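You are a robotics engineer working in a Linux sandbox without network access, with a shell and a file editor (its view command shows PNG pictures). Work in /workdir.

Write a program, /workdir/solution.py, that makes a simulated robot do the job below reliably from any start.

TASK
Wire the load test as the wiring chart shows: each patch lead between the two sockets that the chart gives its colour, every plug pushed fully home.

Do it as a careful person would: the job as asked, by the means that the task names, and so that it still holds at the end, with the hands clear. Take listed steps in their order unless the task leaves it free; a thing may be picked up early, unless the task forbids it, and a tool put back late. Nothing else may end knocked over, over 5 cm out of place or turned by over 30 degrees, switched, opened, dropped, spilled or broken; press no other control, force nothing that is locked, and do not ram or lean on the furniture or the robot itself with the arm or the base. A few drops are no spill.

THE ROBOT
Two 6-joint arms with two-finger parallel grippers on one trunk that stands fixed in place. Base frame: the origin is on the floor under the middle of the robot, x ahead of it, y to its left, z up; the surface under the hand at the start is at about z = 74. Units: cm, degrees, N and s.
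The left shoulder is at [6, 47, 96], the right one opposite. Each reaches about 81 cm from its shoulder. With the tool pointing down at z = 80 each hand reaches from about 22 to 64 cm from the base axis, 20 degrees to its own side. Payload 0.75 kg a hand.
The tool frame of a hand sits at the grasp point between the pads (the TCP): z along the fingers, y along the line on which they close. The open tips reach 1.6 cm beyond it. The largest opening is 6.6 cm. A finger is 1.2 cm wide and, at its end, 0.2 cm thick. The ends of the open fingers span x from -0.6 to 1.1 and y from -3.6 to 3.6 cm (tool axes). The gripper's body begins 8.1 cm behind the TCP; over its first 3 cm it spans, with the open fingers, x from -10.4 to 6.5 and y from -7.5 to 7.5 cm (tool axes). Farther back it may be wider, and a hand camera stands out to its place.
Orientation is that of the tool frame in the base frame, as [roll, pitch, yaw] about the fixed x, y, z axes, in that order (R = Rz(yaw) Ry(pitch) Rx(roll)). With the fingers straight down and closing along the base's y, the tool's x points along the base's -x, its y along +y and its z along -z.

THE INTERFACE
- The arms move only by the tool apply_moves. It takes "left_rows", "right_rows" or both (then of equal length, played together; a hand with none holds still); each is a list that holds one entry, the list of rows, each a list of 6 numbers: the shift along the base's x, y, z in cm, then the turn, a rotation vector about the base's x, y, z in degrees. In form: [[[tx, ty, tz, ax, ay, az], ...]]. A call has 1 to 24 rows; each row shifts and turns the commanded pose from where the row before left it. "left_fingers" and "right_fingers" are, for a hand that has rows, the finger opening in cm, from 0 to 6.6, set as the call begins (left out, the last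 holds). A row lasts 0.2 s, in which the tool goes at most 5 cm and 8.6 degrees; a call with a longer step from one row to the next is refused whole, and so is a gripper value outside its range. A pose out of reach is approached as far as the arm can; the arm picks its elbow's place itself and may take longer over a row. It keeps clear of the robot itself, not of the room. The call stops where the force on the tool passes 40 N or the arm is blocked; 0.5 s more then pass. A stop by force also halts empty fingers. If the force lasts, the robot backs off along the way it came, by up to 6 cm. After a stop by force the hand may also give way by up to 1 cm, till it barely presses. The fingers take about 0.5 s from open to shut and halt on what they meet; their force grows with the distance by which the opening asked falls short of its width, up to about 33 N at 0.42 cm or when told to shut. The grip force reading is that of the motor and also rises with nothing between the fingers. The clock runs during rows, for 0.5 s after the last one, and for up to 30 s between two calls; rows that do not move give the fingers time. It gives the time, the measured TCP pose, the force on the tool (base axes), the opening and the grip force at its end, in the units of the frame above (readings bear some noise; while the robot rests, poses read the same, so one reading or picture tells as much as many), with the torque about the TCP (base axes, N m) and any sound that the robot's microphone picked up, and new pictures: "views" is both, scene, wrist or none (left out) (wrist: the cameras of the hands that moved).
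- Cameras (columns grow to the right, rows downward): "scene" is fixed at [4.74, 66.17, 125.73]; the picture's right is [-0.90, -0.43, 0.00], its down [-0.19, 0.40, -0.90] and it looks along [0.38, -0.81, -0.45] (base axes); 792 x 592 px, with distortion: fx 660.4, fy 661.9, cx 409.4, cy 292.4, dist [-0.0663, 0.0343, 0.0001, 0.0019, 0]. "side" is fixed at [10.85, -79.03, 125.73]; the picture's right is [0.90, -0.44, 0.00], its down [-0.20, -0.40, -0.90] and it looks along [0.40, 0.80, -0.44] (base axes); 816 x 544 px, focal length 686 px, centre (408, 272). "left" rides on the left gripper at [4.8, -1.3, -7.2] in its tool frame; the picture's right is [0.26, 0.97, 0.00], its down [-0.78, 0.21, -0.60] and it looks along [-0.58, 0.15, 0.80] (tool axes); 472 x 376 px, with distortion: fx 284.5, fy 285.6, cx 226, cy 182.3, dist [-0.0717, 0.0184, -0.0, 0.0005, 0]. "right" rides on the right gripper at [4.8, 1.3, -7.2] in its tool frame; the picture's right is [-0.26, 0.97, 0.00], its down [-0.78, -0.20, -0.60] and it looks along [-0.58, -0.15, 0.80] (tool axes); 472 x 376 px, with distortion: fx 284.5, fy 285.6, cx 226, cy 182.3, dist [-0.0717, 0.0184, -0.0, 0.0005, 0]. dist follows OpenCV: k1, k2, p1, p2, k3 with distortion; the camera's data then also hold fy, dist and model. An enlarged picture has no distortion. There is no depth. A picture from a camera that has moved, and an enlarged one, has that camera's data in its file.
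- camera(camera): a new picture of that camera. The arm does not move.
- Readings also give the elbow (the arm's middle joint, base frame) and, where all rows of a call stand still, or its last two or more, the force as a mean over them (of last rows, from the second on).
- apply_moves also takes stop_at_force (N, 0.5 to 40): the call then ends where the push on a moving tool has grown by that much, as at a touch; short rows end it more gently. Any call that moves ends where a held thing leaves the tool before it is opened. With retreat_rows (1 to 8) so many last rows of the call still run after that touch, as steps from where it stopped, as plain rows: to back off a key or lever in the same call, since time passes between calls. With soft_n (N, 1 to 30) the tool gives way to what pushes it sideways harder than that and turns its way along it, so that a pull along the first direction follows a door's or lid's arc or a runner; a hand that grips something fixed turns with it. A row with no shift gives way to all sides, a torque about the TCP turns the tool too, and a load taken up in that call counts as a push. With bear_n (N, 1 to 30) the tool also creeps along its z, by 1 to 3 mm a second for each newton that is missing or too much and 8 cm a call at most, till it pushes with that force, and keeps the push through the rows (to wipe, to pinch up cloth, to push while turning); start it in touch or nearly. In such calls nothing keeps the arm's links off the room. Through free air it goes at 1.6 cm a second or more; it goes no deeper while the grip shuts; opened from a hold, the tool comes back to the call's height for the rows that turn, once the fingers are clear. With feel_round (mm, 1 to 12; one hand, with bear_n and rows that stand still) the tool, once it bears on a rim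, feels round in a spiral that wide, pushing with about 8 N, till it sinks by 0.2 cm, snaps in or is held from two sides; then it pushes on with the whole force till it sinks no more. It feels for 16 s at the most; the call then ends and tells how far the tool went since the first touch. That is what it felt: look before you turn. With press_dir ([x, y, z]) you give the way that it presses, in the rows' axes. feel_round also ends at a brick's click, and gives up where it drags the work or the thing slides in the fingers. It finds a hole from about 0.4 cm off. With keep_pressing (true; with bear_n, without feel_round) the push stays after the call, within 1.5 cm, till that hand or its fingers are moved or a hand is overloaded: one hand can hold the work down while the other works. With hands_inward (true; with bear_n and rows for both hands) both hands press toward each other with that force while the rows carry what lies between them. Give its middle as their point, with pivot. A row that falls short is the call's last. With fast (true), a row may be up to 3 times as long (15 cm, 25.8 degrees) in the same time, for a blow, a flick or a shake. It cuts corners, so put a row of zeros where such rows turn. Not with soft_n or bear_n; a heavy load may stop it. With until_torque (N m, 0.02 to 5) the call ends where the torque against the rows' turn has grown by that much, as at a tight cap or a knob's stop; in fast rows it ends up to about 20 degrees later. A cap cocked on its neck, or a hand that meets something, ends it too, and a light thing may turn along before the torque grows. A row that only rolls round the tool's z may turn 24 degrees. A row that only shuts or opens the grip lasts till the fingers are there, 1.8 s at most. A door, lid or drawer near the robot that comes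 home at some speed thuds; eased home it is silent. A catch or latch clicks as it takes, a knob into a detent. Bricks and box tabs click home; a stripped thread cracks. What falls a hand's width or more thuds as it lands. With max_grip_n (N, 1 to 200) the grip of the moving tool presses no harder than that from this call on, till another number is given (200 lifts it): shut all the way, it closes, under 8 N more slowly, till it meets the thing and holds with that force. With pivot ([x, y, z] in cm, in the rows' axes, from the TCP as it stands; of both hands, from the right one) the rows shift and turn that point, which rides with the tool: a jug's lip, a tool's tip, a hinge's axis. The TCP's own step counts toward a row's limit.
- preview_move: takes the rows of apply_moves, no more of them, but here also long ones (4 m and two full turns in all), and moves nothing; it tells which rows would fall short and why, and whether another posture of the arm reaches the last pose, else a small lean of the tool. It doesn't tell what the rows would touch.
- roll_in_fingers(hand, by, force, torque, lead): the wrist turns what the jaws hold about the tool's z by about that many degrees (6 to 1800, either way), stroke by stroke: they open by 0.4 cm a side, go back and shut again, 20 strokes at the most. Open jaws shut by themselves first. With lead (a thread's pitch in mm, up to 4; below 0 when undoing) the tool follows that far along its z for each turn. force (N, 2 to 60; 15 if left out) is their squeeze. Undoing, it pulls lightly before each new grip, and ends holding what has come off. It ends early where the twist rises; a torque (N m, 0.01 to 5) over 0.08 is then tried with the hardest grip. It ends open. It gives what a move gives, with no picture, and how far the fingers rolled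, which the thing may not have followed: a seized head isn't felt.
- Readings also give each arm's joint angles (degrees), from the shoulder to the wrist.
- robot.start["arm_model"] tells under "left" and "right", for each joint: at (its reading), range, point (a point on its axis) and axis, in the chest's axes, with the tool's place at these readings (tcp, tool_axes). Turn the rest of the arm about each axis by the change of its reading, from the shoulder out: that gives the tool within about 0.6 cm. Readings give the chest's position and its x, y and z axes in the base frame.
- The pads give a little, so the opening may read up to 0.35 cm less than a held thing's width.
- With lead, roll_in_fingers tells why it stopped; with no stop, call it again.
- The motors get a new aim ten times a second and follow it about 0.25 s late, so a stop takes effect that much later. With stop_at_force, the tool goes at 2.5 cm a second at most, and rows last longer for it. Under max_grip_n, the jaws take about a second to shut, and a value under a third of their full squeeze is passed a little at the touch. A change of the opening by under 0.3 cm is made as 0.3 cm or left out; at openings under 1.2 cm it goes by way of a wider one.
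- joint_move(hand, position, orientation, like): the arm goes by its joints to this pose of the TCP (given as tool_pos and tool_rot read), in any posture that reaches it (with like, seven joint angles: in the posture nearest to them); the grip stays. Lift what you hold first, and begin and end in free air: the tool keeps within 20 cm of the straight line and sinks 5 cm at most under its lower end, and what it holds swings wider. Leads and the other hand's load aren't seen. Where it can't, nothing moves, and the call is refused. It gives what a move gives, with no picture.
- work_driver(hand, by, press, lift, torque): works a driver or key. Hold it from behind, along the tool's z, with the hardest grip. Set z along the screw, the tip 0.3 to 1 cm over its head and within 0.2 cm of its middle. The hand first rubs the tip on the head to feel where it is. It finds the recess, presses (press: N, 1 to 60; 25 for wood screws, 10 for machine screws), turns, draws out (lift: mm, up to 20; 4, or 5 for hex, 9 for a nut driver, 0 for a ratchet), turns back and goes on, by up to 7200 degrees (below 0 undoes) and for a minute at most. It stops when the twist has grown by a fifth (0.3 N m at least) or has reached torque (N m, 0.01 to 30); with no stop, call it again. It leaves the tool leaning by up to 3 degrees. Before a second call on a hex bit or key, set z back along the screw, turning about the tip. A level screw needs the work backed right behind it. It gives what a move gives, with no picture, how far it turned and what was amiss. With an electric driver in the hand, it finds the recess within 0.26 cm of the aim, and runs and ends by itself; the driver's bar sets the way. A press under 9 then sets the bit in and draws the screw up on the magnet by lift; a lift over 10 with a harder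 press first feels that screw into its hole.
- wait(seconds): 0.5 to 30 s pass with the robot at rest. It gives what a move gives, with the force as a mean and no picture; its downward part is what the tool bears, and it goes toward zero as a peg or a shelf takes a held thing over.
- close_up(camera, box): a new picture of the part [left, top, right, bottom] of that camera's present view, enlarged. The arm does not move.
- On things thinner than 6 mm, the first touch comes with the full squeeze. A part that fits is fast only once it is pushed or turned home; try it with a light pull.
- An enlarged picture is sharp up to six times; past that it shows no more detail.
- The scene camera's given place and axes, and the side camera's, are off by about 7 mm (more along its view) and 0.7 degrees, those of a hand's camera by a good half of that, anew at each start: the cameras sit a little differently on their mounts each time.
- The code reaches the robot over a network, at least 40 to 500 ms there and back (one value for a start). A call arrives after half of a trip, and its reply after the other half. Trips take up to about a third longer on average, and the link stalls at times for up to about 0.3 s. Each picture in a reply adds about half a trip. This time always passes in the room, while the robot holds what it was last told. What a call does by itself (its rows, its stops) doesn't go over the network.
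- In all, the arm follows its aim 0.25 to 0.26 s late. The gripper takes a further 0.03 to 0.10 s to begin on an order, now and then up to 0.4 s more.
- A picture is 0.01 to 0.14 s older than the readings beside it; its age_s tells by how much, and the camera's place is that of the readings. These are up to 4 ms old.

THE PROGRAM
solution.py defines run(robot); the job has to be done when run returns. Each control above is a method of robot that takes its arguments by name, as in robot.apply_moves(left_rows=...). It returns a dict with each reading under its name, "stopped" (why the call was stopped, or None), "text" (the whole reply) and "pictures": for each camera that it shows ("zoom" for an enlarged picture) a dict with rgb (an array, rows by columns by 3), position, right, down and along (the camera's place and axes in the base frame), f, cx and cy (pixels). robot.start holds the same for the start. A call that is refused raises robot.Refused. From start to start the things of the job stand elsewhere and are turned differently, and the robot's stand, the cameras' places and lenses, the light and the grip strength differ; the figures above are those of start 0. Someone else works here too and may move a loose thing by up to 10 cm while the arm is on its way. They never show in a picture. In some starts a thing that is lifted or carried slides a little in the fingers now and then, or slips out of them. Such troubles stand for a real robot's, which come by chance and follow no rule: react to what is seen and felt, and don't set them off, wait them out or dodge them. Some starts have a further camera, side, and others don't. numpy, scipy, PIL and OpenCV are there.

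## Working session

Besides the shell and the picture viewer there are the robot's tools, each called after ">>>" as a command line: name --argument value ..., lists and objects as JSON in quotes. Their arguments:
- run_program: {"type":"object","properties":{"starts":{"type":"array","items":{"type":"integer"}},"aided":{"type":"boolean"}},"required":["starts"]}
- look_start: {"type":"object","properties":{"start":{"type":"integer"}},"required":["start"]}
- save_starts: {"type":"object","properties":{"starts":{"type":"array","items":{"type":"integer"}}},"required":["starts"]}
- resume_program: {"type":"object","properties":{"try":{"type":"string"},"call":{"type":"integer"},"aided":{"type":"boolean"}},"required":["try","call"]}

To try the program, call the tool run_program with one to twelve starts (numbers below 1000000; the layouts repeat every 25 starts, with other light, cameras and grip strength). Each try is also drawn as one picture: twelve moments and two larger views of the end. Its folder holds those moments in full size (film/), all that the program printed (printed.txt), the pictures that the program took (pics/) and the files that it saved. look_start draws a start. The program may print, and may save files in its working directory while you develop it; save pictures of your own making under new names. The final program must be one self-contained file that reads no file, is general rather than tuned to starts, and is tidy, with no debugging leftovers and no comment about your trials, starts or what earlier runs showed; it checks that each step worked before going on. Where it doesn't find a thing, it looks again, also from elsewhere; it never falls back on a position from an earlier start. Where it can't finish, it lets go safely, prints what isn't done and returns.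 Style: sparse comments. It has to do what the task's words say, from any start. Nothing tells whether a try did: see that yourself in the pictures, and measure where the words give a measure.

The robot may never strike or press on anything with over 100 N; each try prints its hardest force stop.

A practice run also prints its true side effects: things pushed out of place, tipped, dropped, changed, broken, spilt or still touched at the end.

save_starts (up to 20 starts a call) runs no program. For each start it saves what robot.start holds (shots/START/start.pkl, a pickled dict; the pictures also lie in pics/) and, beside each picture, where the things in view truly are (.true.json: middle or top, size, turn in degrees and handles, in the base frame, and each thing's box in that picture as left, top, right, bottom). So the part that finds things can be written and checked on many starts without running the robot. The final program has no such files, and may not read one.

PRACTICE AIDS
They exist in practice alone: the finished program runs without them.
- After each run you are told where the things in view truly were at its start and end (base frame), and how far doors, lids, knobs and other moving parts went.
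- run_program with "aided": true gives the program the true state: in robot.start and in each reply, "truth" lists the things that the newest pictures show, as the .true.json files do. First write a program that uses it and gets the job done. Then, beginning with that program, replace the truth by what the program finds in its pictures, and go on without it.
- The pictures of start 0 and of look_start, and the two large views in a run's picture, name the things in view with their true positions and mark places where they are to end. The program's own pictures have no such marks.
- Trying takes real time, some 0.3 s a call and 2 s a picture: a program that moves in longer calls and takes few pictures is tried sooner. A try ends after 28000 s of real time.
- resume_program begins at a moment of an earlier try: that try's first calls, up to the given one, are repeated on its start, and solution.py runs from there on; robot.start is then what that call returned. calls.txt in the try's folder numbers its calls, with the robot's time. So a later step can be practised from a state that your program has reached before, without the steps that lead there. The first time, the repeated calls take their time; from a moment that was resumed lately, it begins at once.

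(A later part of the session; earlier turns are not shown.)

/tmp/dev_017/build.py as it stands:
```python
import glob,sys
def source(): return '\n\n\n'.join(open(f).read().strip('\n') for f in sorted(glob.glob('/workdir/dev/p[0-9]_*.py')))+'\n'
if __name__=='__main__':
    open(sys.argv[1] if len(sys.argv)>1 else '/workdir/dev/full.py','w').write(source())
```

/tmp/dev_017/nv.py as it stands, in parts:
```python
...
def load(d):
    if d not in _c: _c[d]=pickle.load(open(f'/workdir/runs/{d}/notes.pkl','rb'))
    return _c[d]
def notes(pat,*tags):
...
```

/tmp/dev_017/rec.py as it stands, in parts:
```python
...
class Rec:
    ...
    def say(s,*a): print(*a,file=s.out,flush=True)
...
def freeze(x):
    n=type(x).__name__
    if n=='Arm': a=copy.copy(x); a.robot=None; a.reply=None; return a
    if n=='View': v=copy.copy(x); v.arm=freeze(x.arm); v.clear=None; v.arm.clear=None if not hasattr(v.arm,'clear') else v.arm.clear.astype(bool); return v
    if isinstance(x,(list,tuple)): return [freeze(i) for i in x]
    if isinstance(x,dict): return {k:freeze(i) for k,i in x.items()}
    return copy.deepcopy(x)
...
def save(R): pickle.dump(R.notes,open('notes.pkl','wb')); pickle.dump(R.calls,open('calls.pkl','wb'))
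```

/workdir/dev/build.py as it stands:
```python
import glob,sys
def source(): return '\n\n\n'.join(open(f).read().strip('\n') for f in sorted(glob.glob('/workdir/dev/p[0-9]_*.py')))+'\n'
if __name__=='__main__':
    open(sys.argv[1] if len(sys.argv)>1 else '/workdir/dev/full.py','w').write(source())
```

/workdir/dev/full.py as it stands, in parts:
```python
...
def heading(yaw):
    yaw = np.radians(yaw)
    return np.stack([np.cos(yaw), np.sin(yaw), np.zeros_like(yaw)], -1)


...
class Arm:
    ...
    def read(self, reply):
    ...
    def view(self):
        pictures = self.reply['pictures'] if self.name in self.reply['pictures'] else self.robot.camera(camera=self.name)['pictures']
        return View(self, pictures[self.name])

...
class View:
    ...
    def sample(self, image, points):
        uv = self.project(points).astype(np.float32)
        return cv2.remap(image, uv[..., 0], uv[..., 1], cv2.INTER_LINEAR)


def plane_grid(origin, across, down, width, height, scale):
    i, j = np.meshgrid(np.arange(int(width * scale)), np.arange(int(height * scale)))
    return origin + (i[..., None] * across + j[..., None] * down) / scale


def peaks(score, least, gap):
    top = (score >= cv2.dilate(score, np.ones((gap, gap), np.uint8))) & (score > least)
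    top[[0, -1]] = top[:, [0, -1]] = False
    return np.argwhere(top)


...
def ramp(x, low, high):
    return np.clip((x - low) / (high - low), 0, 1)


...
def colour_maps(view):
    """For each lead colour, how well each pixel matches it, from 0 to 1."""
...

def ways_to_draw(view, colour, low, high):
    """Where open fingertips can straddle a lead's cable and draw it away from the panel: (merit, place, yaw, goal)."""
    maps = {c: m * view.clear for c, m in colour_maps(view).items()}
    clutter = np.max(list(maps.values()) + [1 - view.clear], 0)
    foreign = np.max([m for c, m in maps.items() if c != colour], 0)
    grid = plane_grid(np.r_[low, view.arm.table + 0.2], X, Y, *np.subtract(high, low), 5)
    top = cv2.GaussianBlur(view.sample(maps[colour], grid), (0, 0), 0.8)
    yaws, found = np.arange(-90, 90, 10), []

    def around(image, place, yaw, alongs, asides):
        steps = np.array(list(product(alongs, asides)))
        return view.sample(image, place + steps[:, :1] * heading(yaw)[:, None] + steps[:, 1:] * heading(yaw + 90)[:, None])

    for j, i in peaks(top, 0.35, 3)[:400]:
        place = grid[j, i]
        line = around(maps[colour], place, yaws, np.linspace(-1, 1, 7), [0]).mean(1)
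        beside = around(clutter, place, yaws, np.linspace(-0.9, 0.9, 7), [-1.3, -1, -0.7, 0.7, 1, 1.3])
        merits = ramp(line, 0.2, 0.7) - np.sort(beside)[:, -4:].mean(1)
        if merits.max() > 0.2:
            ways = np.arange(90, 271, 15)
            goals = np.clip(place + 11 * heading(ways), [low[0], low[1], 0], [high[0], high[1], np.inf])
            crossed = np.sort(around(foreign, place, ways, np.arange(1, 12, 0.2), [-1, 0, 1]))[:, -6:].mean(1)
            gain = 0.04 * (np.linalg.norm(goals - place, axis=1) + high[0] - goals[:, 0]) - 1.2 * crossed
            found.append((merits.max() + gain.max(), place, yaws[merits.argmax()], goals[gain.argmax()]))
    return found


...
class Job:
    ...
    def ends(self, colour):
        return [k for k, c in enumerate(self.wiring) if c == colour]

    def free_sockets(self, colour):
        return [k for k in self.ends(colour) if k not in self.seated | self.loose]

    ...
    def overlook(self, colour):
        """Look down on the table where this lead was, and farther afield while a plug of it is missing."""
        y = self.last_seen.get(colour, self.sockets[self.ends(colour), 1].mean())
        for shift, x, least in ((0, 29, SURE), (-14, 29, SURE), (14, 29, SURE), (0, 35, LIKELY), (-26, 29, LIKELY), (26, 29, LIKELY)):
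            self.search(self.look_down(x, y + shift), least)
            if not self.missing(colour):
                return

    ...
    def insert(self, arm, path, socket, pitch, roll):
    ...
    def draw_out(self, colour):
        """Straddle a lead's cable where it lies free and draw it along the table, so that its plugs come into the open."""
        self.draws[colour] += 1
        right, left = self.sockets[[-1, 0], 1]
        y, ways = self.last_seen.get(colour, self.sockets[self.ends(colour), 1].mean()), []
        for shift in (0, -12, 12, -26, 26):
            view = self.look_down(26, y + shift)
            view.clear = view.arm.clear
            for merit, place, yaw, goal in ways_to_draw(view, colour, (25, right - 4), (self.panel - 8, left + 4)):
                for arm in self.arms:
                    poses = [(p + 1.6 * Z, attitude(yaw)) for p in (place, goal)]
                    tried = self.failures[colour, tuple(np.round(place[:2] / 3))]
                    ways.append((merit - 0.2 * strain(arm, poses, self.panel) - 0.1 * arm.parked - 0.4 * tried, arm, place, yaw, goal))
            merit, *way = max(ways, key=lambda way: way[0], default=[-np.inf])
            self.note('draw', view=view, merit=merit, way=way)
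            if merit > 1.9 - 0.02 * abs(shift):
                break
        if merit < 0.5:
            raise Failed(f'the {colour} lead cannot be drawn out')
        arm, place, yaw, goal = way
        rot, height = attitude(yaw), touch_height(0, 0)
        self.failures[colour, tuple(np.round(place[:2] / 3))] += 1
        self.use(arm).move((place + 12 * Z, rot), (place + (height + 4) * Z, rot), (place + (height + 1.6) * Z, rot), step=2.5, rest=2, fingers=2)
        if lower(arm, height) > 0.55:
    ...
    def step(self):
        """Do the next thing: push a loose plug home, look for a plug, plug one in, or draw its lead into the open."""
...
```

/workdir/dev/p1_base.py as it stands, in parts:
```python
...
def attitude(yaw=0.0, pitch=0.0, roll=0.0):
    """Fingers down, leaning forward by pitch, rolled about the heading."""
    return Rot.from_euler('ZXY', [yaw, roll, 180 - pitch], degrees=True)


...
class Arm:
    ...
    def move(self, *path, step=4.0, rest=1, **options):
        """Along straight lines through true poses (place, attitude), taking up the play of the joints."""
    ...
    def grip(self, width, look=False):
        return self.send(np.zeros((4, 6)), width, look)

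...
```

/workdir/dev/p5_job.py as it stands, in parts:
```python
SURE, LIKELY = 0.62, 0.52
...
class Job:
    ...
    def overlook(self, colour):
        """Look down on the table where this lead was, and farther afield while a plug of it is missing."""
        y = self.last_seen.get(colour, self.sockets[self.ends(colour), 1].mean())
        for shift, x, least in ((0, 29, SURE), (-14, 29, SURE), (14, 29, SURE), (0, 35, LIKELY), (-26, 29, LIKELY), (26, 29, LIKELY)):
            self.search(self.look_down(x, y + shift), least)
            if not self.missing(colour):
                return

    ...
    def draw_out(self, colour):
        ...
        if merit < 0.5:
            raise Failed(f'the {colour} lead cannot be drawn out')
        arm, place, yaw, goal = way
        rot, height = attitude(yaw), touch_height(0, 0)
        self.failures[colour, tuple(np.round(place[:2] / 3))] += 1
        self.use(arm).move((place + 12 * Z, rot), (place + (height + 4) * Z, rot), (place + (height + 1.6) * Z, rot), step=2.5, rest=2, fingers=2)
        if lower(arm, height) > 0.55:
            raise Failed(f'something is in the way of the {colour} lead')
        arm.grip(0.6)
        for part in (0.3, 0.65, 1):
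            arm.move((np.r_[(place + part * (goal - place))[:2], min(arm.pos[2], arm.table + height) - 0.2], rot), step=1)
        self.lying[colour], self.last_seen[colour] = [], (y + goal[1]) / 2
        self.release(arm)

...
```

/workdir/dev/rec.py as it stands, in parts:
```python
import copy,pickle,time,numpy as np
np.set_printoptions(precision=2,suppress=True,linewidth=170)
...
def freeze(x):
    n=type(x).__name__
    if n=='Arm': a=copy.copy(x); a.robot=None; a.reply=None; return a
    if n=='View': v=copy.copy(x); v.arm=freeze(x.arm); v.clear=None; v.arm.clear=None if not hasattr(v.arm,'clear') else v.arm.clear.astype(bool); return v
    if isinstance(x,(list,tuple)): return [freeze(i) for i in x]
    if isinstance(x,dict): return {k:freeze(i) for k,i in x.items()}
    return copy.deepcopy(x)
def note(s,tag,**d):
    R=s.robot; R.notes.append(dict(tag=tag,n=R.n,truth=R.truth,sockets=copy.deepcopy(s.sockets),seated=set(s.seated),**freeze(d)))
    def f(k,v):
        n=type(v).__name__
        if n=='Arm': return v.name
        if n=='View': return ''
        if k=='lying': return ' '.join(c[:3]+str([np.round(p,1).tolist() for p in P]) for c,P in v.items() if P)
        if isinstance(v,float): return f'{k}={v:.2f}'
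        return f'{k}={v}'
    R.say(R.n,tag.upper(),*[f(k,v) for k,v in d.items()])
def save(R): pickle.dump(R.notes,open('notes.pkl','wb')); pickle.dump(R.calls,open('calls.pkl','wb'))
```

View /workdir/v/a.png

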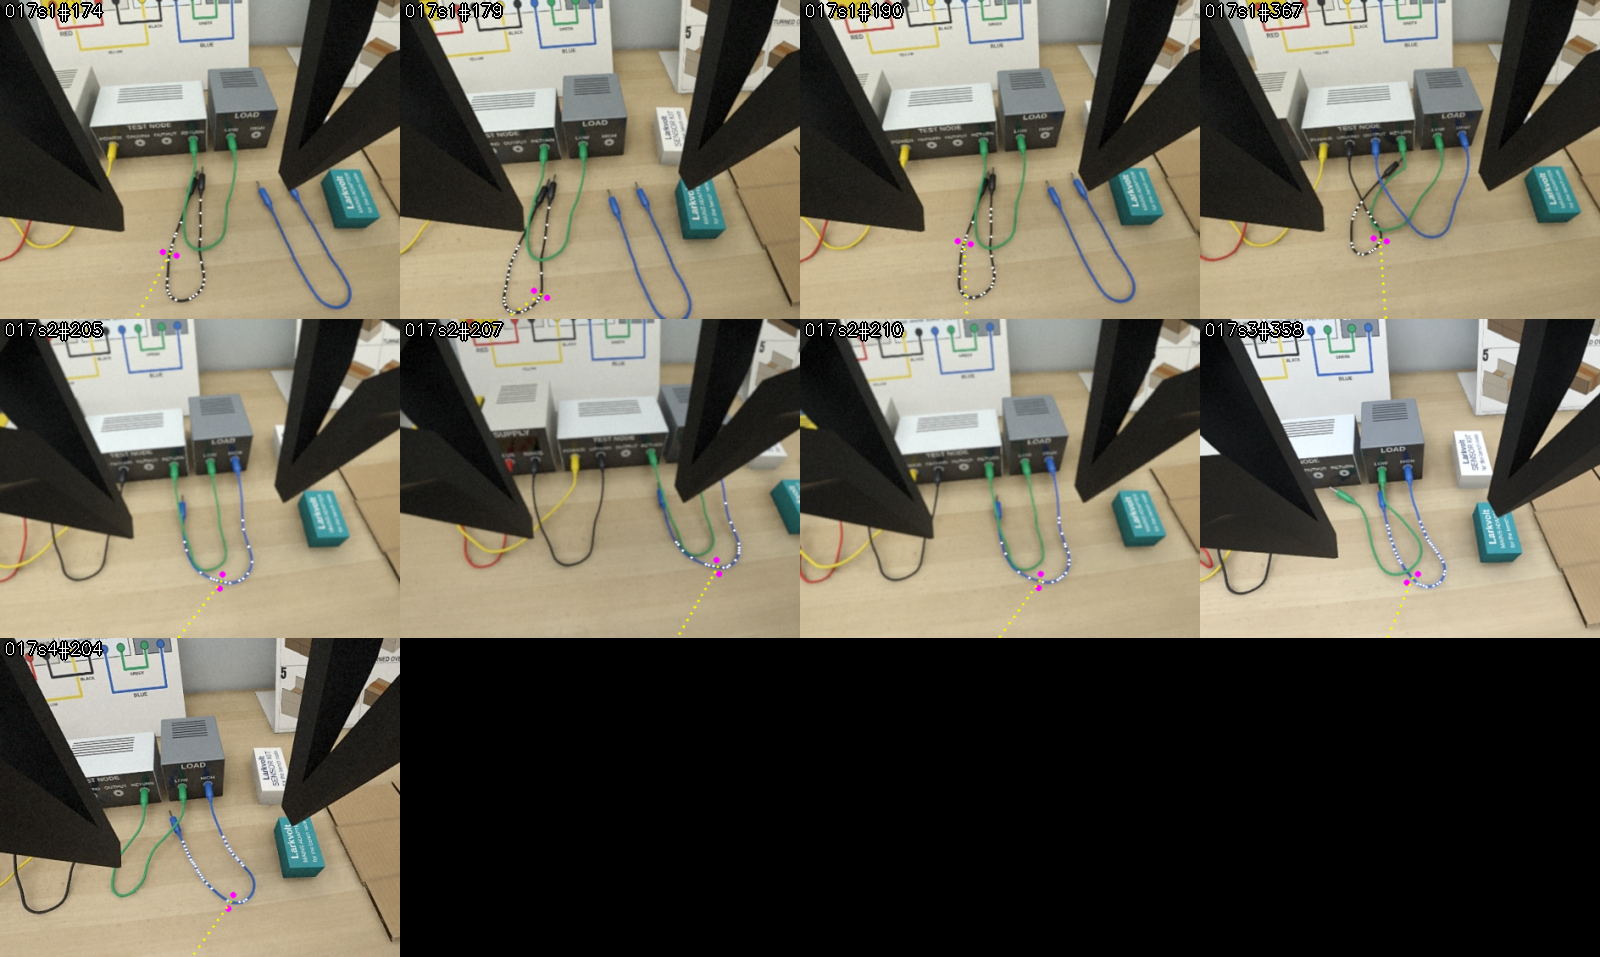

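```bash
cd /workdir; python3 - <<'E'
f='dev/p4_hand.py'; s=open(f).read(); i=s.index('def ways_to_draw')
s=s[:i]+'''def ways_to_draw(view, colour, low, high, anchors):
    """Where the fingertips can straddle a lead's cable and draw it aside: (merit, place, yaw, goal)."""
    maps = {c: m * view.clear for c, m in colour_maps(view).items()}
    clutter = np.max(list(maps.values()) + [1 - view.clear], 0)
    foreign = np.max([m for c, m in maps.items() if c != colour], 0)
    grid = plane_grid(np.r_[low, view.arm.table + 0.2], X, Y, *np.subtract(high, low), 5)
    cable = grid[tuple(peaks(cv2.GaussianBlur(view.sample(maps[colour], grid), (0, 0), 0.8), 0.35, 3)[:400].T)]
    yaws, ways, found = np.arange(-90, 90, 10), np.arange(0, 360, 15), []

    def around(image, place, yaw, alongs, asides):
        steps = np.array(list(product(alongs, asides)))
        return view.sample(image, place + steps[:, :1] * heading(yaw)[:, None] + steps[:, 1:] * heading(yaw + 90)[:, None])

    for place, length in product(cable, (5, 8, 11)):
        line = around(maps[colour], place, yaws, np.linspace(-1, 1, 7), [0]).mean(1)
        beside = around(clutter, place, yaws, np.linspace(-0.9, 0.9, 7), [-1.3, -1, -0.7, 0.7, 1, 1.3])
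        merits = 2 * ramp(line, 0.2, 0.7) - 1 - np.sort(beside)[:, -4:].mean(1)
        goals = place + length * heading(ways)
        crossed = np.sort(around(foreign, place, ways, np.arange(1, length + 1, 0.2), [-1, 0, 1]))[:, -6:].mean(1)
        gains = 0.06 * np.linalg.norm(goals[:, None] - cable, axis=2).min(1) + 0.05 * (high[0] - goals[:, 0]) - 1.5 * crossed
        gains -= 9 * ((goals[:, :2] < low) | (goals[:, :2] > high)).any(1)
        for anchor in anchors:
            gains -= 9 * (np.linalg.norm(goals - anchor, axis=1) > 25.5)
        if merits.max() > 0.2:
            found.append((merits.max() + gains.max(), place, yaws[merits.argmax()], goals[gains.argmax()]))
    return found
'''
open(f,'w').write(s)
f='dev/p5_job.py'; s=open(f).read()
s=s.replace('''        for shift in (0, -12, 12, -26, 26):
''','''        anchors = self.sockets[[k for k in self.ends(colour) if k in self.seated]]
        for shift in (0, -12, 12, -26, 26):
''').replace('(25, right - 4), (self.panel - 8, left + 4)):','(25, right - 4), (self.panel - 8, left + 4), anchors):')
s=s.replace("if merit > 1.9 - 0.02 * abs(shift):","if merit > 1.8 - 0.02 * abs(shift):")
open(f,'w').write(s)
f='dev/rec.py'; s=open(f).read()
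s=s.replace("    if n=='View': v=","    if n in('Job','Dev'): return {k:freeze(v) for k,v in x.__dict__.items() if k!='robot'}\n    if isinstance(x,Exception): return None\n    if n=='Counter': return x.copy()\n    if n=='View': v=")
s=s.replace("    R.say(R.n,tag.upper(),","    if 'error' in d and type(d['error']).__name__ not in('Failed','Hindered','Moved'): R.say(''.join(traceback.format_exception(d['error'])))\n    if tag=='state': return R.say(R.n,'STATE',sorted(s.seated),sorted(s.loose))\n    R.say(R.n,tag.upper(),")
s=s.replace("import copy,","import traceback,copy,").replace("def save(R): ","def save(R): pickle.dump(R.start,open('start.pkl','wb')); ")
s=s.replace("        if n=='View': return ''","        if n=='View' or k=='error': return ''\n        if k=='way': return ' '.join(getattr(i,'name',None) or str(i) for i in v)")
s+='''
def restore(robot,Dev,cases):
    """cases: (run, call) pairs; the one whose readings match is taken"""
    import os,full
    now=robot.start
    for run,call in cases:
        C=pickle.load(open(f'/workdir/runs/{run}/calls.pkl','rb')); r=[c[2] for c in C[:call] if 'left_tool_pos' in c[2]][-1]
        if all(np.allclose(r[h+'_tool_pos'],now[h+'_tool_pos'],atol=.1) for h in('left','right')): break
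    else: raise Exception('no case matches')
    f=f'/workdir/runs/{run}/start.pkl'; R=Rec(robot); R.start=pickle.load(open(f if os.path.exists(f) else f'/workdir/shots/{run[9:]}/start.pkl','rb'))
    j=Dev(R); N=pickle.load(open(f'/workdir/runs/{run}/notes.pkl','rb')); R.n=call if 0 else 0
    def take(a):
        b=j.arms[a.name=='right']
        for k in('offsets','slack','mount','table','touched','wood','panel_error'): setattr(b,k,getattr(a,k))
        b.clear=np.float32(a.clear)
    for n in N:
        if n['n']>call: break
        j.sockets=n['sockets']; j.seated=set(n['seated']); j.panel=j.sockets[:,0].mean()
        if n['tag']=='chart': j.wiring=n['wiring']
        if n['tag']=='search':
            j.lying=n['lying']
            for c,P in j.lying.items():
                if P: j.last_seen[c]=np.mean([p[2] for p in P])
        if 'view' in n: take(n['view'].arm)
        if n['tag']=='state':
            for k,v in n['job'].items():
                if k=='arms': [take(a) for a in v]
                else: setattr(j,k,v)
    for a in j.arms: a.read(now); a.reply=dict(now,pictures={}); a.parked=abs(a.pos[1])>38 and a.pos[2]>100
    return R,j,(run,call)
'''
open(f,'w').write(s)
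E
python3 dev/build.py; sed -i "s/(44,n\['sockets'\]\[0,1\]+4))/(44,n['sockets'][0,1]+4),n['sockets'][[k for k in n['seated'] if k in {'black':(3,5),'blue':(6,9)}[c]]])/" /tmp/draw.py; python3 /tmp/draw.py | cut -c1-150; cp solution.py dev/wrap_full.py
cat > solution.py <<'E'
import sys,traceback; sys.path.insert(0,'/workdir/dev')
from full import *
import rec
class Dev(Job):
    note=rec.note
CASES={('017_start1',174):'black',('017_start1',367):'black',('017_start2',205):'blue',('017_start3',358):'blue',('017_start4',204):'blue'}
def run(robot):
    R,j,case=rec.restore(robot,Dev,CASES); c=CASES[case]
    try:
        for a in j.arms: a.panel_error=.35
        j.draw_out(c); j.overlook(c)
        for _ in range(4):
            if j.free_sockets(c) or j.loose: j.step()
    except Exception as e: R.say(traceback.format_exc()); print(repr(e))
    finally: print(len(j.seated),{k:v for k,v in j.failures.items() if type(k)==str},R.n); rec.save(R)
E
```

```text
017s1#174 72 0.4 s [(np.float64(2.5877565635604194), array([30.6 , -5.09, 74.14]), np.int64(-10), array([25.1 ,  4.44, 74.14]))]
017s1#179 78 0.4 s [(np.float64(2.542107646261788), array([31.2 , -5.09, 74.14]), np.int64(-10), array([25.7 ,  4.44, 74.14]))]
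017s1#190 69 0.4 s [(np.float64(2.598450719179301), array([30.6 , -9.69, 74.14]), np.int64(-20), array([ 25.1 , -19.21,  74.14]))]
017s1#367 51 0.3 s [(np.float64(2.4328333037853254), array([36.  , -1.09, 74.28]), np.int64(0), array([28.22,  6.69, 74.28]))]
017s2#205 48 0.4 s [(np.float64(2.13), array([ 32.4 , -23.01,  74.33]), np.int64(-80), array([ 27.4 , -23.01,  74.33]))]
017s2#207 57 0.3 s [(np.float64(2.2802506784206438), array([ 34.4 , -25.21,  74.33]), np.int64(-30), array([ 27.47, -29.21,  74.33]))]
017s2#210 51 0.3 s [(np.float64(2.1219726014543148), array([ 32.4 , -23.01,  74.33]), np.int64(-70), array([ 27.4 , -23.01,  74.33]))]
017s3#358 99 0.4 s [(np.float64(2.2886626989087153), array([ 33.2 , -15.95,  74.36]), np.int64(60), array([ 27.54, -10.3 ,  74.36]))]
017s4#204 93 0.4 s [(np.float64(2.3999500932939677), array([ 36.8 , -23.05,  74.22]), np.int64(20), array([ 29.02, -15.27,  74.22]))]
```

>>> resume_program --try "runs/017_start2" --call 205 --aided true

```text
start 2: the program ran to its end; ended at 685 s after 77 calls; force stops 2, the hardest at 47 N; side effects: none; picture: runs/018_start2/film.png
truly, at the start (base frame, cm): yellow patch lead middle [33.3, 24.7, 74.3]; yellow patch plug middle [43.7, 20.6, 74.6], turned -124.0 degrees; yellow patch plug middle [41.0, 16.6, 74.6], turned -124.0 degrees; red patch lead middle [35.8, 3.0, 74.3]; red patch plug middle [45.0, 9.4, 74.6], turned -68.0 degrees; red patch plug middle [46.8, 5.0, 74.6], turned -68.0 degrees; green patch lead middle [31.3, -5.3, 74.3]; green patch plug middle [41.5, -0.8, 74.6], turned -78.0 degrees; green patch plug middle [42.5, -5.5, 74.6], turned -78.0 degrees; black patch lead middle [36.0, -18.1, 74.3]; black patch plug middle [44.2, -10.6,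 74.6], turned -63.0 degrees; black patch plug middle [46.6, -14.7, 74.6], turned -59.0 degrees; blue patch lead middle [32.3, -21.9, 74.4]; blue patch plug middle [43.3, -19.5, 74.6], turned -83.0 degrees; blue patch plug middle [43.2, -23.6, 74.6], turned -89.0 degrees; burnt power module middle [34.1, 39.0, 74.9], turned -84.0 degrees
truly, at the end (base frame, cm): yellow patch lead middle [41.4, 8.9, 76.6]; yellow patch plug middle [50.9, 16.8, 78.0], turned -90.0 degrees; yellow patch plug middle [50.9, -1.4, 78.0], turned -91.0 degrees; red patch lead middle [41.1, 13.7, 76.2]; red patch plug middle [50.9, 21.2, 78.0], turned -90.0 degrees; red patch plug middle [50.9, 9.7, 78.0], turned -90.0 degrees; green patch lead middle [40.2, -17.8, 76.1]; green patch plug middle [50.9, -14.6, 78.0], turned -90.0 degrees; green patch plug middle [50.9, -21.0, 78.0], turned -90.0 degrees; black patch lead middle [40.4, -0.1, 76.3]; black patch plug middle [50.9, 5.3, 78.0], turned -90.0 degrees; black patch plug middle [50.9, -5.8, 78.0], turned -90.0 degrees; blue patch lead middle [33.3, -22.5, 75.7]; blue patch plug middle [18.0, -14.1, 72.3], turned 73.0 degrees; blue patch plug middle [50.9, -25.4, 78.0], turned -90.0 degrees; long thumb nut middle [34.1, 50.6, 79.6], turned -90.0 degrees
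truly, parts that move: shipping carton left bottom flap turns from 90 (shut) to 0 (open) degrees: 0 at the start, 0 to 0 on the way, 0 at the end
9 {'blue': 4} 77
```

```bash
cd /workdir; head -30 runs/018_start2/log.txt | cut -c1-170; grep -v '^  ' runs/018_start2/log.txt | tail -42 | grep -v SEARCH | cut -c1-170; python3 dev/nv.py '018_start2' search,draw,examine 4 400 0:12
```

```text
   1 r [25.43, -19.98, 102.14] [179.2, -2.6, -172.9] F [3.96, 3.87, 1.44] w 6.59 q4,5 2 83  t 508.0 
1 DRAW  merit=2.01 right [ 34.4  -25.21  74.33] -20 [ 27.47 -29.21  74.33]
   2 r [33.53, -25.82, 77.27] [-179.3, -2.1, 157.8] F [1.05, 0.44, 1.78] w 2.03 q4,5 2 38  t 511.8 
   3 r [33.51, -25.84, 75.72] [-179.3, -2.1, 157.7] F [-1.3, -1.0, 3.1] w 2.03 q4,5 2 36 row 13 (right hand): the force on the tool changed by as mu t 515.1 
   4 r [33.54, -25.85, 75.73] [-179.3, -2.0, 157.8] F [0.07, -0.6, 0.24] w 0.66 q4,5 2 36  t 516.8 
   5 r [32.54, -26.57, 76.17] [179.7, -1.2, 157.3] F [5.6, 2.3, -2.9] w 0.67 q4,5 2 33  t 518.2 
   6 r [29.8, -28.04, 75.79] [179.8, -1.4, 157.0] F [6.9, 2.0, -1.4] w 0.69 q4,5 2 29  t 519.9 
   7 r [27.33, -29.45, 75.72] [-179.7, -1.4, 157.4] F [7.8, 1.5, 0.2] w 0.66 q4,5 2 26  t 521.6 
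   8 r [27.01, -29.44, 75.7] [-179.2, -1.7, 157.8] F [3.89, 0.35, 1.17] w 2.37 q4,5 2 27  t 523.3 
   9 r [23.45, -29.52, 86.29] [-178.3, -2.8, 158.7] F [3.5, 1.3, -1.7] w 2.35 q4,5 2 50  t 525.3 
   10 r [28.21, -24.37, 102.34] [178.0, -2.6, -173.1] F [-3.88, -2.62, -1.87] w 6.59 q4,5 3 82  t 527.4 
10 SEARCH  
   11 r [28.42, -30.52, 101.67] [179.0, -3.4, -172.8] F [2.97, 2.82, 1.07] w 6.59 q4,5 2 83  t 529.1 
11 SEARCH  
   12 r [28.75, -10.83, 101.35] [-180.0, -3.3, -172.5] F [-3.07, -5.36, -2.16] w 6.59 q4,5 2 88  t 531.5 
12 SEARCH  
   13 r [34.44, -24.66, 102.48] [178.2, -2.2, -173.0] F [4.73, 3.97, 1.8] w 6.59 q4,5 2 84  t 533.6 
13 SEARCH  
   14 r [28.31, -30.37, 102.31] [178.2, -2.2, -172.8] F [3.25, 3.81, 1.45] w 6.59 q4,5 2 82  t 535.5 
14 SEARCH  
   15 r [28.77, -0.48, 101.01] [-179.4, -3.5, -168.6] F [-4.2, -8.95, -2.77] w 6.59 q4,5 2 102  t 538.4 
15 SEARCH  
   16 r [28.15, -24.73, 102.99] [178.1, -2.0, -172.9] F [3.43, 3.6, 1.61] w 6.59 q4,5 2 83  t 541.1 
16 SEARCH  
   17 r [28.31, -30.36, 102.08] [178.4, -2.7, -173.0] F [3.5, 3.27, 1.23] w 6.59 q4,5 2 83  t 542.9 
17 SEARCH  
   18 r [28.59, -10.98, 101.27] [-179.6, -3.2, -172.2] F [-2.88, -5.46, -2.22] w 6.59 q4,5 2 88  t 545.2 
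18 SEARCH  
   19 r [34.39, -24.62, 102.37] [178.0, -2.3, -173.3] F [4.85, 4.38, 1.8] w 6.59 q4,5 2 84  t 547.4 
19 SEARCH  
1 DRAW  merit=2.01 right [ 34.4  -25.21  74.33] -20 [ 27.47 -29.21  74.33]
21 TROUBLE text=no blue plug is within reach
22 DRAW  merit=2.42 right [ 28.6  -28.61  74.3 ] -20 [ 28.6  -17.61  74.3 ]
36 TROUBLE text=no blue plug is within reach
37 DRAW  merit=2.29 right [ 26.2  -20.61  74.29] -40 [ 31.7  -11.08  74.29]
52 TROUBLE text=no blue plug is within reach
54 DRAW  merit=2.18 right [ 27.4  -17.41  74.3 ] -40 [ 27.4  -28.41  74.3 ]
68 TROUBLE text=no blue plug is within reach
69 DRAW  merit=2.41 right [ 26.4  -26.01  74.29] -20 [ 29.25 -15.38  74.29]
```

View /workdir/v/a.png

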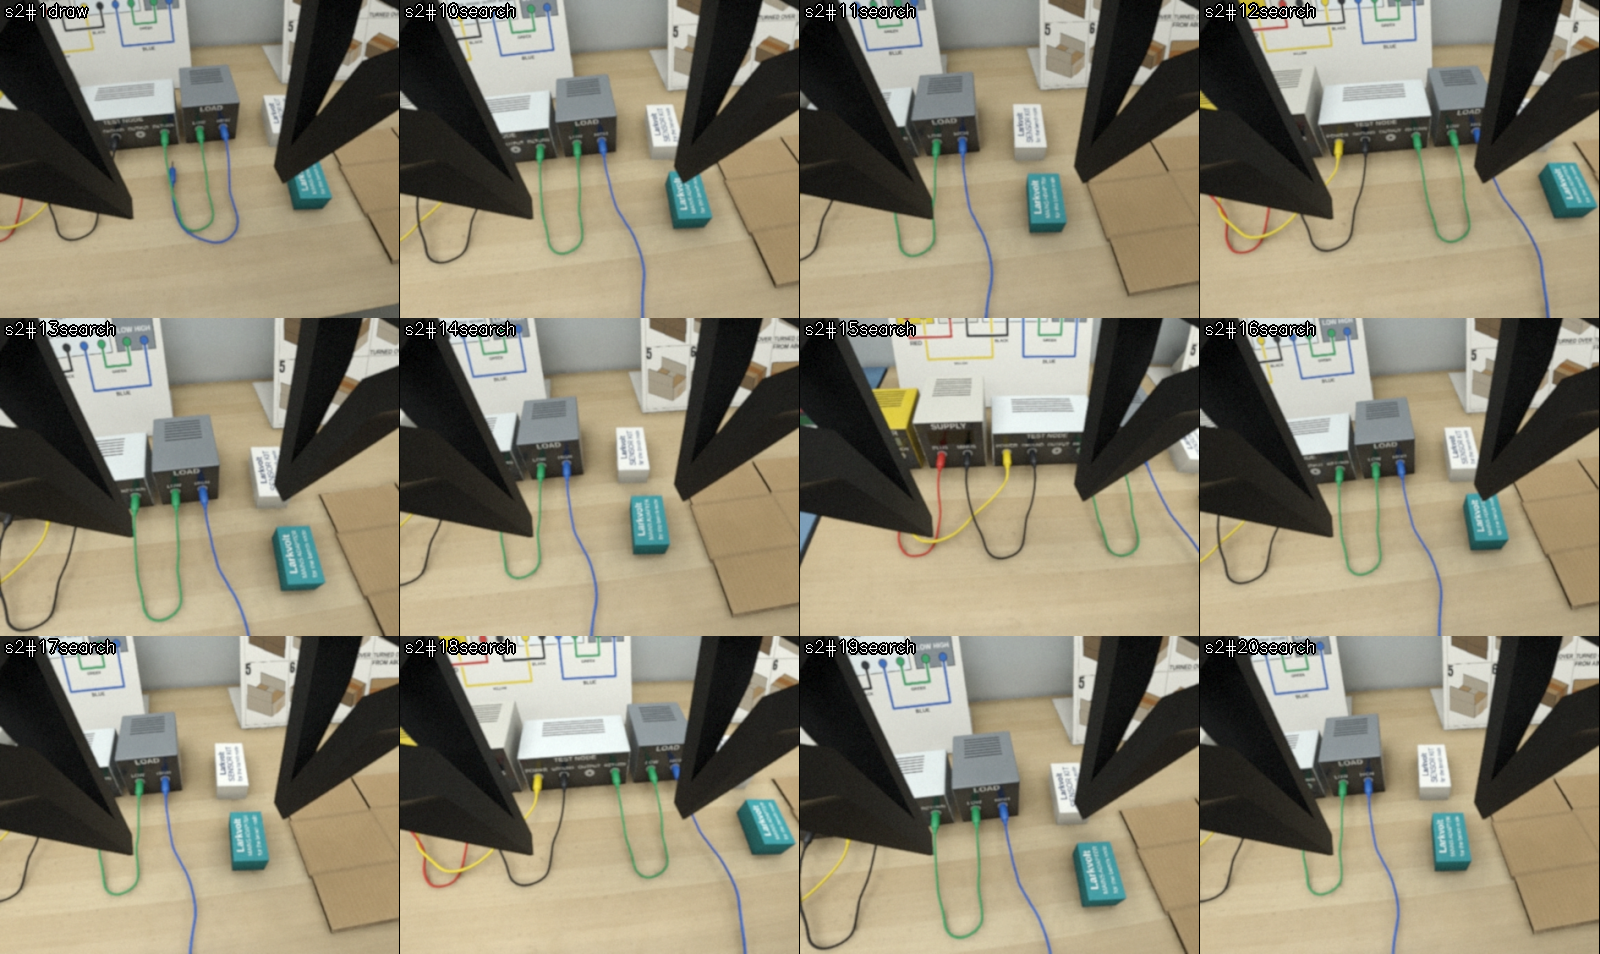

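```bash
cd /workdir; python3 - <<'E'
def sub(f,a,b,n=1):
    s=open(f).read(); assert s.count(a)==n,(f,a,s.count(a)); open(f,'w').write(s.replace(a,b))
f='dev/p4_hand.py'
sub(f,"merits = 2 * ramp(line, 0.2, 0.7) - 1 - np.sort(beside)[:, -4:].mean(1)","merits = 2 * ramp(line, 0.2, 0.7) - 1 - np.sort(beside)[:, -4:].mean(1) + 0.3 * np.abs(heading(yaws)[:, 1]) * (line > 0.6)")
sub(f,"> 25.5)","> 24)")
sub(f,"product(cable, (5, 8, 11))","product(cable, (4, 6, 8, 11))")
f='dev/p5_job.py'
sub(f,"if merit > 1.8 - 0.02 * abs(shift):","if merit > 1.9 - 0.02 * abs(shift):")
sub(f,'''        arm.grip(0.6)
        for part in (0.3, 0.65, 1):
            arm.move((np.r_[(place + part * (goal - place))[:2], min(arm.pos[2], arm.table + height) - 0.2], rot), step=1)
''','''        # A plugged lead runs loosely through the fingers, which end crosswise so that its free end stays on the table.
        turn = np.copysign(90, yaw if abs(yaw) > 25 else place[1] - (left + right) / 2) - yaw if len(anchors) else 0
        arm.grip(0.6 if len(anchors) else 0)
        for part in (0.3, 0.65, 1):
            level = min(arm.pos[2], arm.table + height) - 0.2 if len(anchors) else arm.table + height + 0.8
            arm.move((np.r_[(place + part * (goal - place))[:2], level], attitude(yaw + part * turn)), step=1)
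''')
sub(f,"((0, 29, SURE), (-14, 29, SURE), (14, 29, SURE), (0, 35, LIKELY), (-26, 29, LIKELY), (26, 29, LIKELY))","((0, 27, SURE), (-14, 25, SURE), (14, 25, SURE), (0, 35, LIKELY), (-26, 27, LIKELY), (26, 27, LIKELY))")
E
python3 dev/build.py; sed -i "s/^CASES={/CASES={('018_start2',21):'blue',/" solution.py; sed -i 's/range(4):/range(3):/' solution.py
```

```text
(no output)
```

>>> resume_program --try "runs/017_start2" --call 205 --aided true

```text
start 2: the program ran to its end; ended at 575 s after 29 calls; force stops 0; side effects: none; picture: runs/019_start2/film.png
truly, at the start (base frame, cm): yellow patch lead middle [33.3, 24.7, 74.3]; yellow patch plug middle [43.7, 20.6, 74.6], turned -124.0 degrees; yellow patch plug middle [41.0, 16.6, 74.6], turned -124.0 degrees; red patch lead middle [35.8, 3.0, 74.3]; red patch plug middle [45.0, 9.4, 74.6], turned -68.0 degrees; red patch plug middle [46.8, 5.0, 74.6], turned -68.0 degrees; green patch lead middle [31.3, -5.3, 74.3]; green patch plug middle [41.5, -0.8, 74.6], turned -78.0 degrees; green patch plug middle [42.5, -5.5, 74.6], turned -78.0 degrees; black patch lead middle [36.0, -18.1, 74.3]; black patch plug middle [44.2, -10.6, 74.6], turned -63.0 degrees; black patch plug middle [46.6, -14.7, 74.6], turned -59.0 degrees; blue patch lead middle [32.3, -21.9, 74.4]; blue patch plug middle [43.3, -19.5, 74.6], turned -83.0 degrees; blue patch plug middle [43.2, -23.6, 74.6], turned -89.0 degrees; burnt power module middle [34.1, 39.0, 74.9], turned -84.0 degrees
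truly, at the end (base frame, cm): yellow patch lead middle [41.4, 8.9, 76.6]; yellow patch plug middle [50.9, 16.8, 78.0], turned -90.0 degrees; yellow patch plug middle [50.9, -1.4, 78.0], turned -91.0 degrees; red patch lead middle [41.1, 13.7, 76.2]; red patch plug middle [50.9, 21.2, 78.0], turned -90.0 degrees; red patch plug middle [50.9, 9.7, 78.0], turned -90.0 degrees; green patch lead middle [40.2, -17.4, 76.2]; green patch plug middle [50.9, -14.6, 78.0], turned -90.0 degrees; green patch plug middle [50.9, -21.0, 78.0], turned -90.0 degrees; black patch lead middle [40.4, -0.1, 76.3]; black patch plug middle [50.9, 5.3, 78.0], turned -90.0 degrees; black patch plug middle [50.9, -5.8, 78.0], turned -90.0 degrees; blue patch lead middle [40.7, -17.5, 76.3]; blue patch plug middle [50.9, -10.2, 78.0], turned -90.0 degrees; blue patch plug middle [50.7, -25.4, 78.0], turned -89.0 degrees; long thumb nut middle [34.1, 50.6, 79.6], turned -90.0 degrees
10 {} 29
```

>>> resume_program --try "runs/017_start1" --call 174 --aided true

```text
start 1: the program ran to its end; ended at 614 s after 57 calls; force stops 0; side effects: none; picture: runs/020_start1/film.png
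truly, at the start (base frame, cm): yellow patch lead middle [28.3, 24.6, 74.3]; yellow patch plug middle [39.5, 25.5, 74.6], turned -98.0 degrees; yellow patch plug middle [38.8, 20.7, 74.6], turned -98.0 degrees; red patch lead middle [33.2, 8.8, 74.4]; red patch plug middle [41.9, 15.7, 74.6], turned -67.0 degrees; red patch plug middle [44.1, 11.4, 74.6], turned -63.0 degrees; green patch lead middle [30.1, 8.3, 74.5]; green patch plug middle [41.4, 6.3, 74.6], turned -111.0 degrees; green patch plug middle [38.3, 0.8, 74.6], turned -124.0 degrees; black patch lead middle [35.7, -6.7, 74.3]; black patch plug middle [46.7, -4.9, 74.6], turned -93.0 degrees; black patch plug middle [46.4, -9.6, 74.6], turned -93.0 degrees; blue patch lead middle [32.0, -24.7, 74.3]; blue patch plug middle [42.2, -20.0, 74.6], turned -78.0 degrees; blue patch plug middle [43.2, -24.7, 74.6], turned -78.0 degrees; mains adapter box middle [39.1, -32.5, 76.0], turned -6.0 degrees
truly, at the end (base frame, cm): yellow patch lead middle [41.3, 12.6, 76.1]; yellow patch plug middle [50.9, 21.8, 78.0], turned -90.0 degrees; yellow patch plug middle [50.9, 3.6, 78.0], turned -90.0 degrees; red patch lead middle [40.6, 19.7, 76.0]; red patch plug middle [50.9, 26.2, 78.0], turned -90.0 degrees; red patch plug middle [50.9, 14.7, 78.0], turned -90.0 degrees; green patch lead middle [40.5, -11.2, 76.1]; green patch plug middle [50.9, -9.6, 78.0], turned -91.0 degrees; green patch plug middle [50.9, -16.0, 78.0], turned -90.0 degrees; black patch lead middle [40.4, 4.8, 76.2]; black patch plug middle [50.9, 10.3, 78.0], turned -90.0 degrees; black patch plug middle [50.9, -0.8, 78.0], turned -90.0 degrees; blue patch lead middle [32.0, -24.7, 74.3]; blue patch plug middle [42.2, -20.0, 74.6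], turned -78.0 degrees; blue patch plug middle [43.2, -24.7, 74.6], turned -78.0 degrees; long thumb nut middle [34.1, 55.6, 79.6], turned -90.0 degrees
truly, parts that move: shipping carton left bottom flap turns from 90 (shut) to 0 (open) degrees: 0 at the start, 0 to 0 on the way, 0 at the end
8 {} 57
```

```bash
cd /workdir; for r in 019_start2 020_start1; do grep -v '^  ' runs/$r/log.txt | cut -c1-170; done; head -14 runs/019_start2/log.txt | cut -c1-150; python3 dev/nv.py '0[12][90]_start[12]' search,draw,examine 4 400 0:12
```

```text
1 DRAW  merit=2.33 right [ 32.4  -23.01  74.33] -70 [ 29.4  -28.21  74.33]
10 SEARCH  blu[[0.7, 38.2, -16.7, 54.8]]
10 WIRE colour=blue plug=[  0.72  38.2  -16.74  54.8 ] socket=6 right grip=[25, 5, 0] roll=0
11 EXAMINE  colour=blue plug=[  0.72  38.2  -16.74  54.8 ] found=[array([  0.77,  38.45, -16.36,  54.2 ])]
11 WAY cost=0.92 along=-2.00 left=1.30 right=1.30 spanned=True
12 HOVER  colour=blue plug=[  0.77  38.29 -16.4   54.8 ] miss=-0.29
14 SLID  colour=blue plug=[  0.77  38.35 -16.34  54.8 ] slide=2.03
16 GRIP right colour=blue gap=0.00 press=0.73
18 AIM  socket=6 pitch=25 miss=[ 3.45 -0.11  0.74] axis=[ 0.05 -2.49] seen=0.79 size=1.06 share=0.87 ahead=0.43
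20 AIM  socket=6 pitch=25 miss=[ 1.28 -0.02 -0.01] axis=[-0.05  0.03] seen=0.88 size=1.05 share=0.81 ahead=0.45
21 FED right left=[ 0.43 -0.03  0.08] miss=[1.02 0.01 0.17]
26 PUSHED load=18 heard=True
1 DRAW  merit=2.80 right [28.8  -6.09 74.14] 70 [25.95  4.54 74.14]
10 SEARCH  blu[[0.9, 42.5, -25.3, 10.4], [1.0, 41.6, -20.6, 11.0]] bla[[0.9, 39.7, -4.0, -47.4], [0.7, 37.5, -8.4, -44.0]]
10 WIRE colour=black plug=[  0.87  39.67  -3.96 -47.4 ] socket=3 left grip=[25, 0, 0] roll=0
12 EXAMINE  colour=black plug=[  0.87  39.67  -3.96 -47.4 ] found=[array([  0.98,  39.76,  -4.1 , -46.  ])]
12 WAY cost=0.03 along=0.00 left=1.30 right=1.30 spanned=False
13 HOVER  colour=black plug=[  0.98  39.68  -4.06 -49.  ] miss=-0.02
16 GRIP left colour=black gap=0.00 press=0.30
18 AIM  socket=3 pitch=25 miss=[ 2.52  0.82 -1.05] axis=[-0.42  3.31] seen=0.81 size=1.04 share=0.84 ahead=1.20
20 AIM  socket=3 pitch=25 miss=[ 1.02  0.26 -0.16] axis=[0.1  0.55] seen=0.77 size=1.04 share=0.78 ahead=1.27
22 AIM  socket=3 pitch=25 miss=[ 1.24  0.23 -0.06] axis=[0.35 0.11] seen=0.90 size=1.03 share=0.77 ahead=1.22
23 FED left left=[ 0.25 -0.11  0.  ] miss=[1.08 0.2  0.09]
30 PUSHED load=20 heard=True
34 SEARCH  blu[[0.9, 42.5, -25.3, 10.4], [1.0, 41.6, -20.6, 11.0]] bla[[0.9, 37.8, -8.6, -61.6]]
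34 WIRE colour=black plug=[  0.91  37.82  -8.64 -61.6 ] socket=5 right grip=[25, 0, 0] roll=10
36 EXAMINE  colour=black plug=[  0.91  37.82  -8.64 -61.6 ] found=[array([  0.93,  37.88,  -8.66, -62.4 ])]
36 WAY cost=0.14 along=0.50 left=1.30 right=1.30 spanned=False
37 HOVER  colour=black plug=[  0.93  37.75  -8.36 -61.2 ] miss=0.74
38 HOVER  colour=black plug=[  0.93  37.97  -8.79 -63.2 ] miss=-0.33
43 GRIP right colour=black gap=0.34 press=0.64
45 AIM  socket=5 pitch=25 miss=[ 3.2  -0.43  0.94] axis=[ 1.66 -4.47] seen=0.83 size=1.05 share=0.90 ahead=0.93
47 AIM  socket=5 pitch=25 miss=[ 1.22 -0.07  0.01] axis=[ 0.02 -0.87] seen=0.83 size=1.04 share=0.79 ahead=0.82
48 FED right left=[ 0.39 -0.01  0.07] miss=[ 1.01 -0.06  0.17]
54 PUSHED load=20 heard=True
   1 r [25.36, -20.02, 102.16] [179.3, -2.7, -172.8] F [3.99, 4.05, 1.55] w 6.59 q4,5 2 83  t 507.1 
1 DRAW  merit=2.33 right [ 32.4  -23.01  74.33] -70 [ 29.4  -28.21  74.33]
   2 r [31.66, -23.67, 77.21] [-177.6, 0.2, 107.5] F [0.99, 0.5, 1.76] w 2.03 q4,5 1 39  t 511.7 
   3 r [31.61, -23.74, 75.75] [-177.6, 0.3, 107.6] F [-1.0, -0.2, 1.6] w 2.02 q4,5 1 36 row 13 (right hand): the force on the tool changed by as mu t 
   4 r [31.61, -23.7, 75.73] [-177.6, 0.1, 107.5] F [0.02, 0.48, 0.36] w 0.66 q4,5 1 36  t 516.4 
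   5 r [31.44, -24.55, 76.14] [-179.0, -0.6, 101.7] F [3.5, 3.2, -3.2] w 0.66 q4,5 1 34  t 517.8 
   6 r [30.67, -26.81, 75.88] [-179.0, -0.6, 94.0] F [8.2, 2.6, -1.7] w 0.3 q4,5 2 31  t 519.8 
   7 r [30.06, -28.07, 76.09] [-179.8, -1.0, 87.4] F [13.5, 3.8, 0.6] w 0.7 q4,5 1 28  t 521.3 
   8 r [29.36, -28.52, 75.84] [-179.0, -0.4, 87.3] F [8.01, 2.5, 0.03] w 2.46 q4,5 2 28  t 523.4 
   9 r [25.34, -28.52, 86.28] [-177.1, 0.2, 88.4] F [4.6, 3.8, -2.1] w 2.4 q4,5 2 50  t 525.3 
   10 r [26.48, -24.26, 102.47] [178.7, -4.4, -173.5] F [-2.48, -3.33, -2.57] w 6.59 q4,5 3 84  t 529.3 
10 SEARCH  blu[[0.7, 38.2, -16.7, 54.8]]
10 WIRE colour=blue plug=[  0.72  38.2  -16.74  54.8 ] socket=6 right grip=[25, 5, 0] roll=0
   11 r [32.69, -17.68, 86.77] [-179.3, 11.6, -173.5] F [1.33, 0.2, 1.87] w 6.59 q4,5 -11 47  t 531.7 
```

View /workdir/v/a.png

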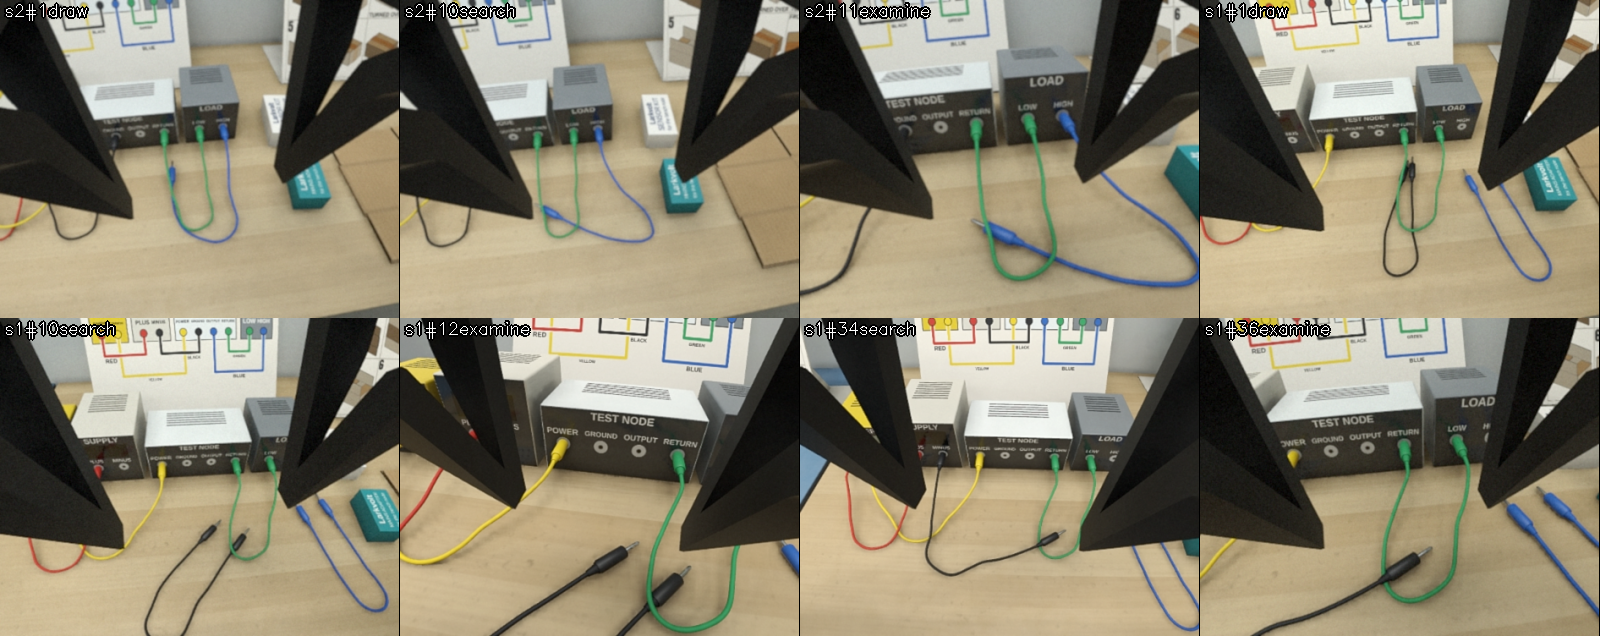

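```bash
cd /workdir; cp solution.py dev/wrap_resume.py; sed -i 's/arm.grip(0.6 if len(anchors) else 0)/arm.grip(0.8 if len(anchors) else 0)/' dev/p5_job.py; python3 dev/build.py; cat > dev/wrap_full.py <<'E'
import sys; sys.path.insert(0,'/workdir/dev')
import full,rec
class Dev(full.Job):
    note=rec.note
    def __init__(s,robot): super().__init__(robot); robot.job=s
def run(robot):
    R=rec.Rec(robot); full.Job=Dev
    try: full.run(R)
    finally: print({k:v for k,v in R.job.failures.items() if type(k)!=tuple},dict(R.job.draws)); rec.save(R)
E
cp dev/wrap_full.py solution.py; df -h /workdir | tail -1; du -sh runs
```

```text
/dev/vda        252G  4.5G   77G   6% /
2.9G	runs
```

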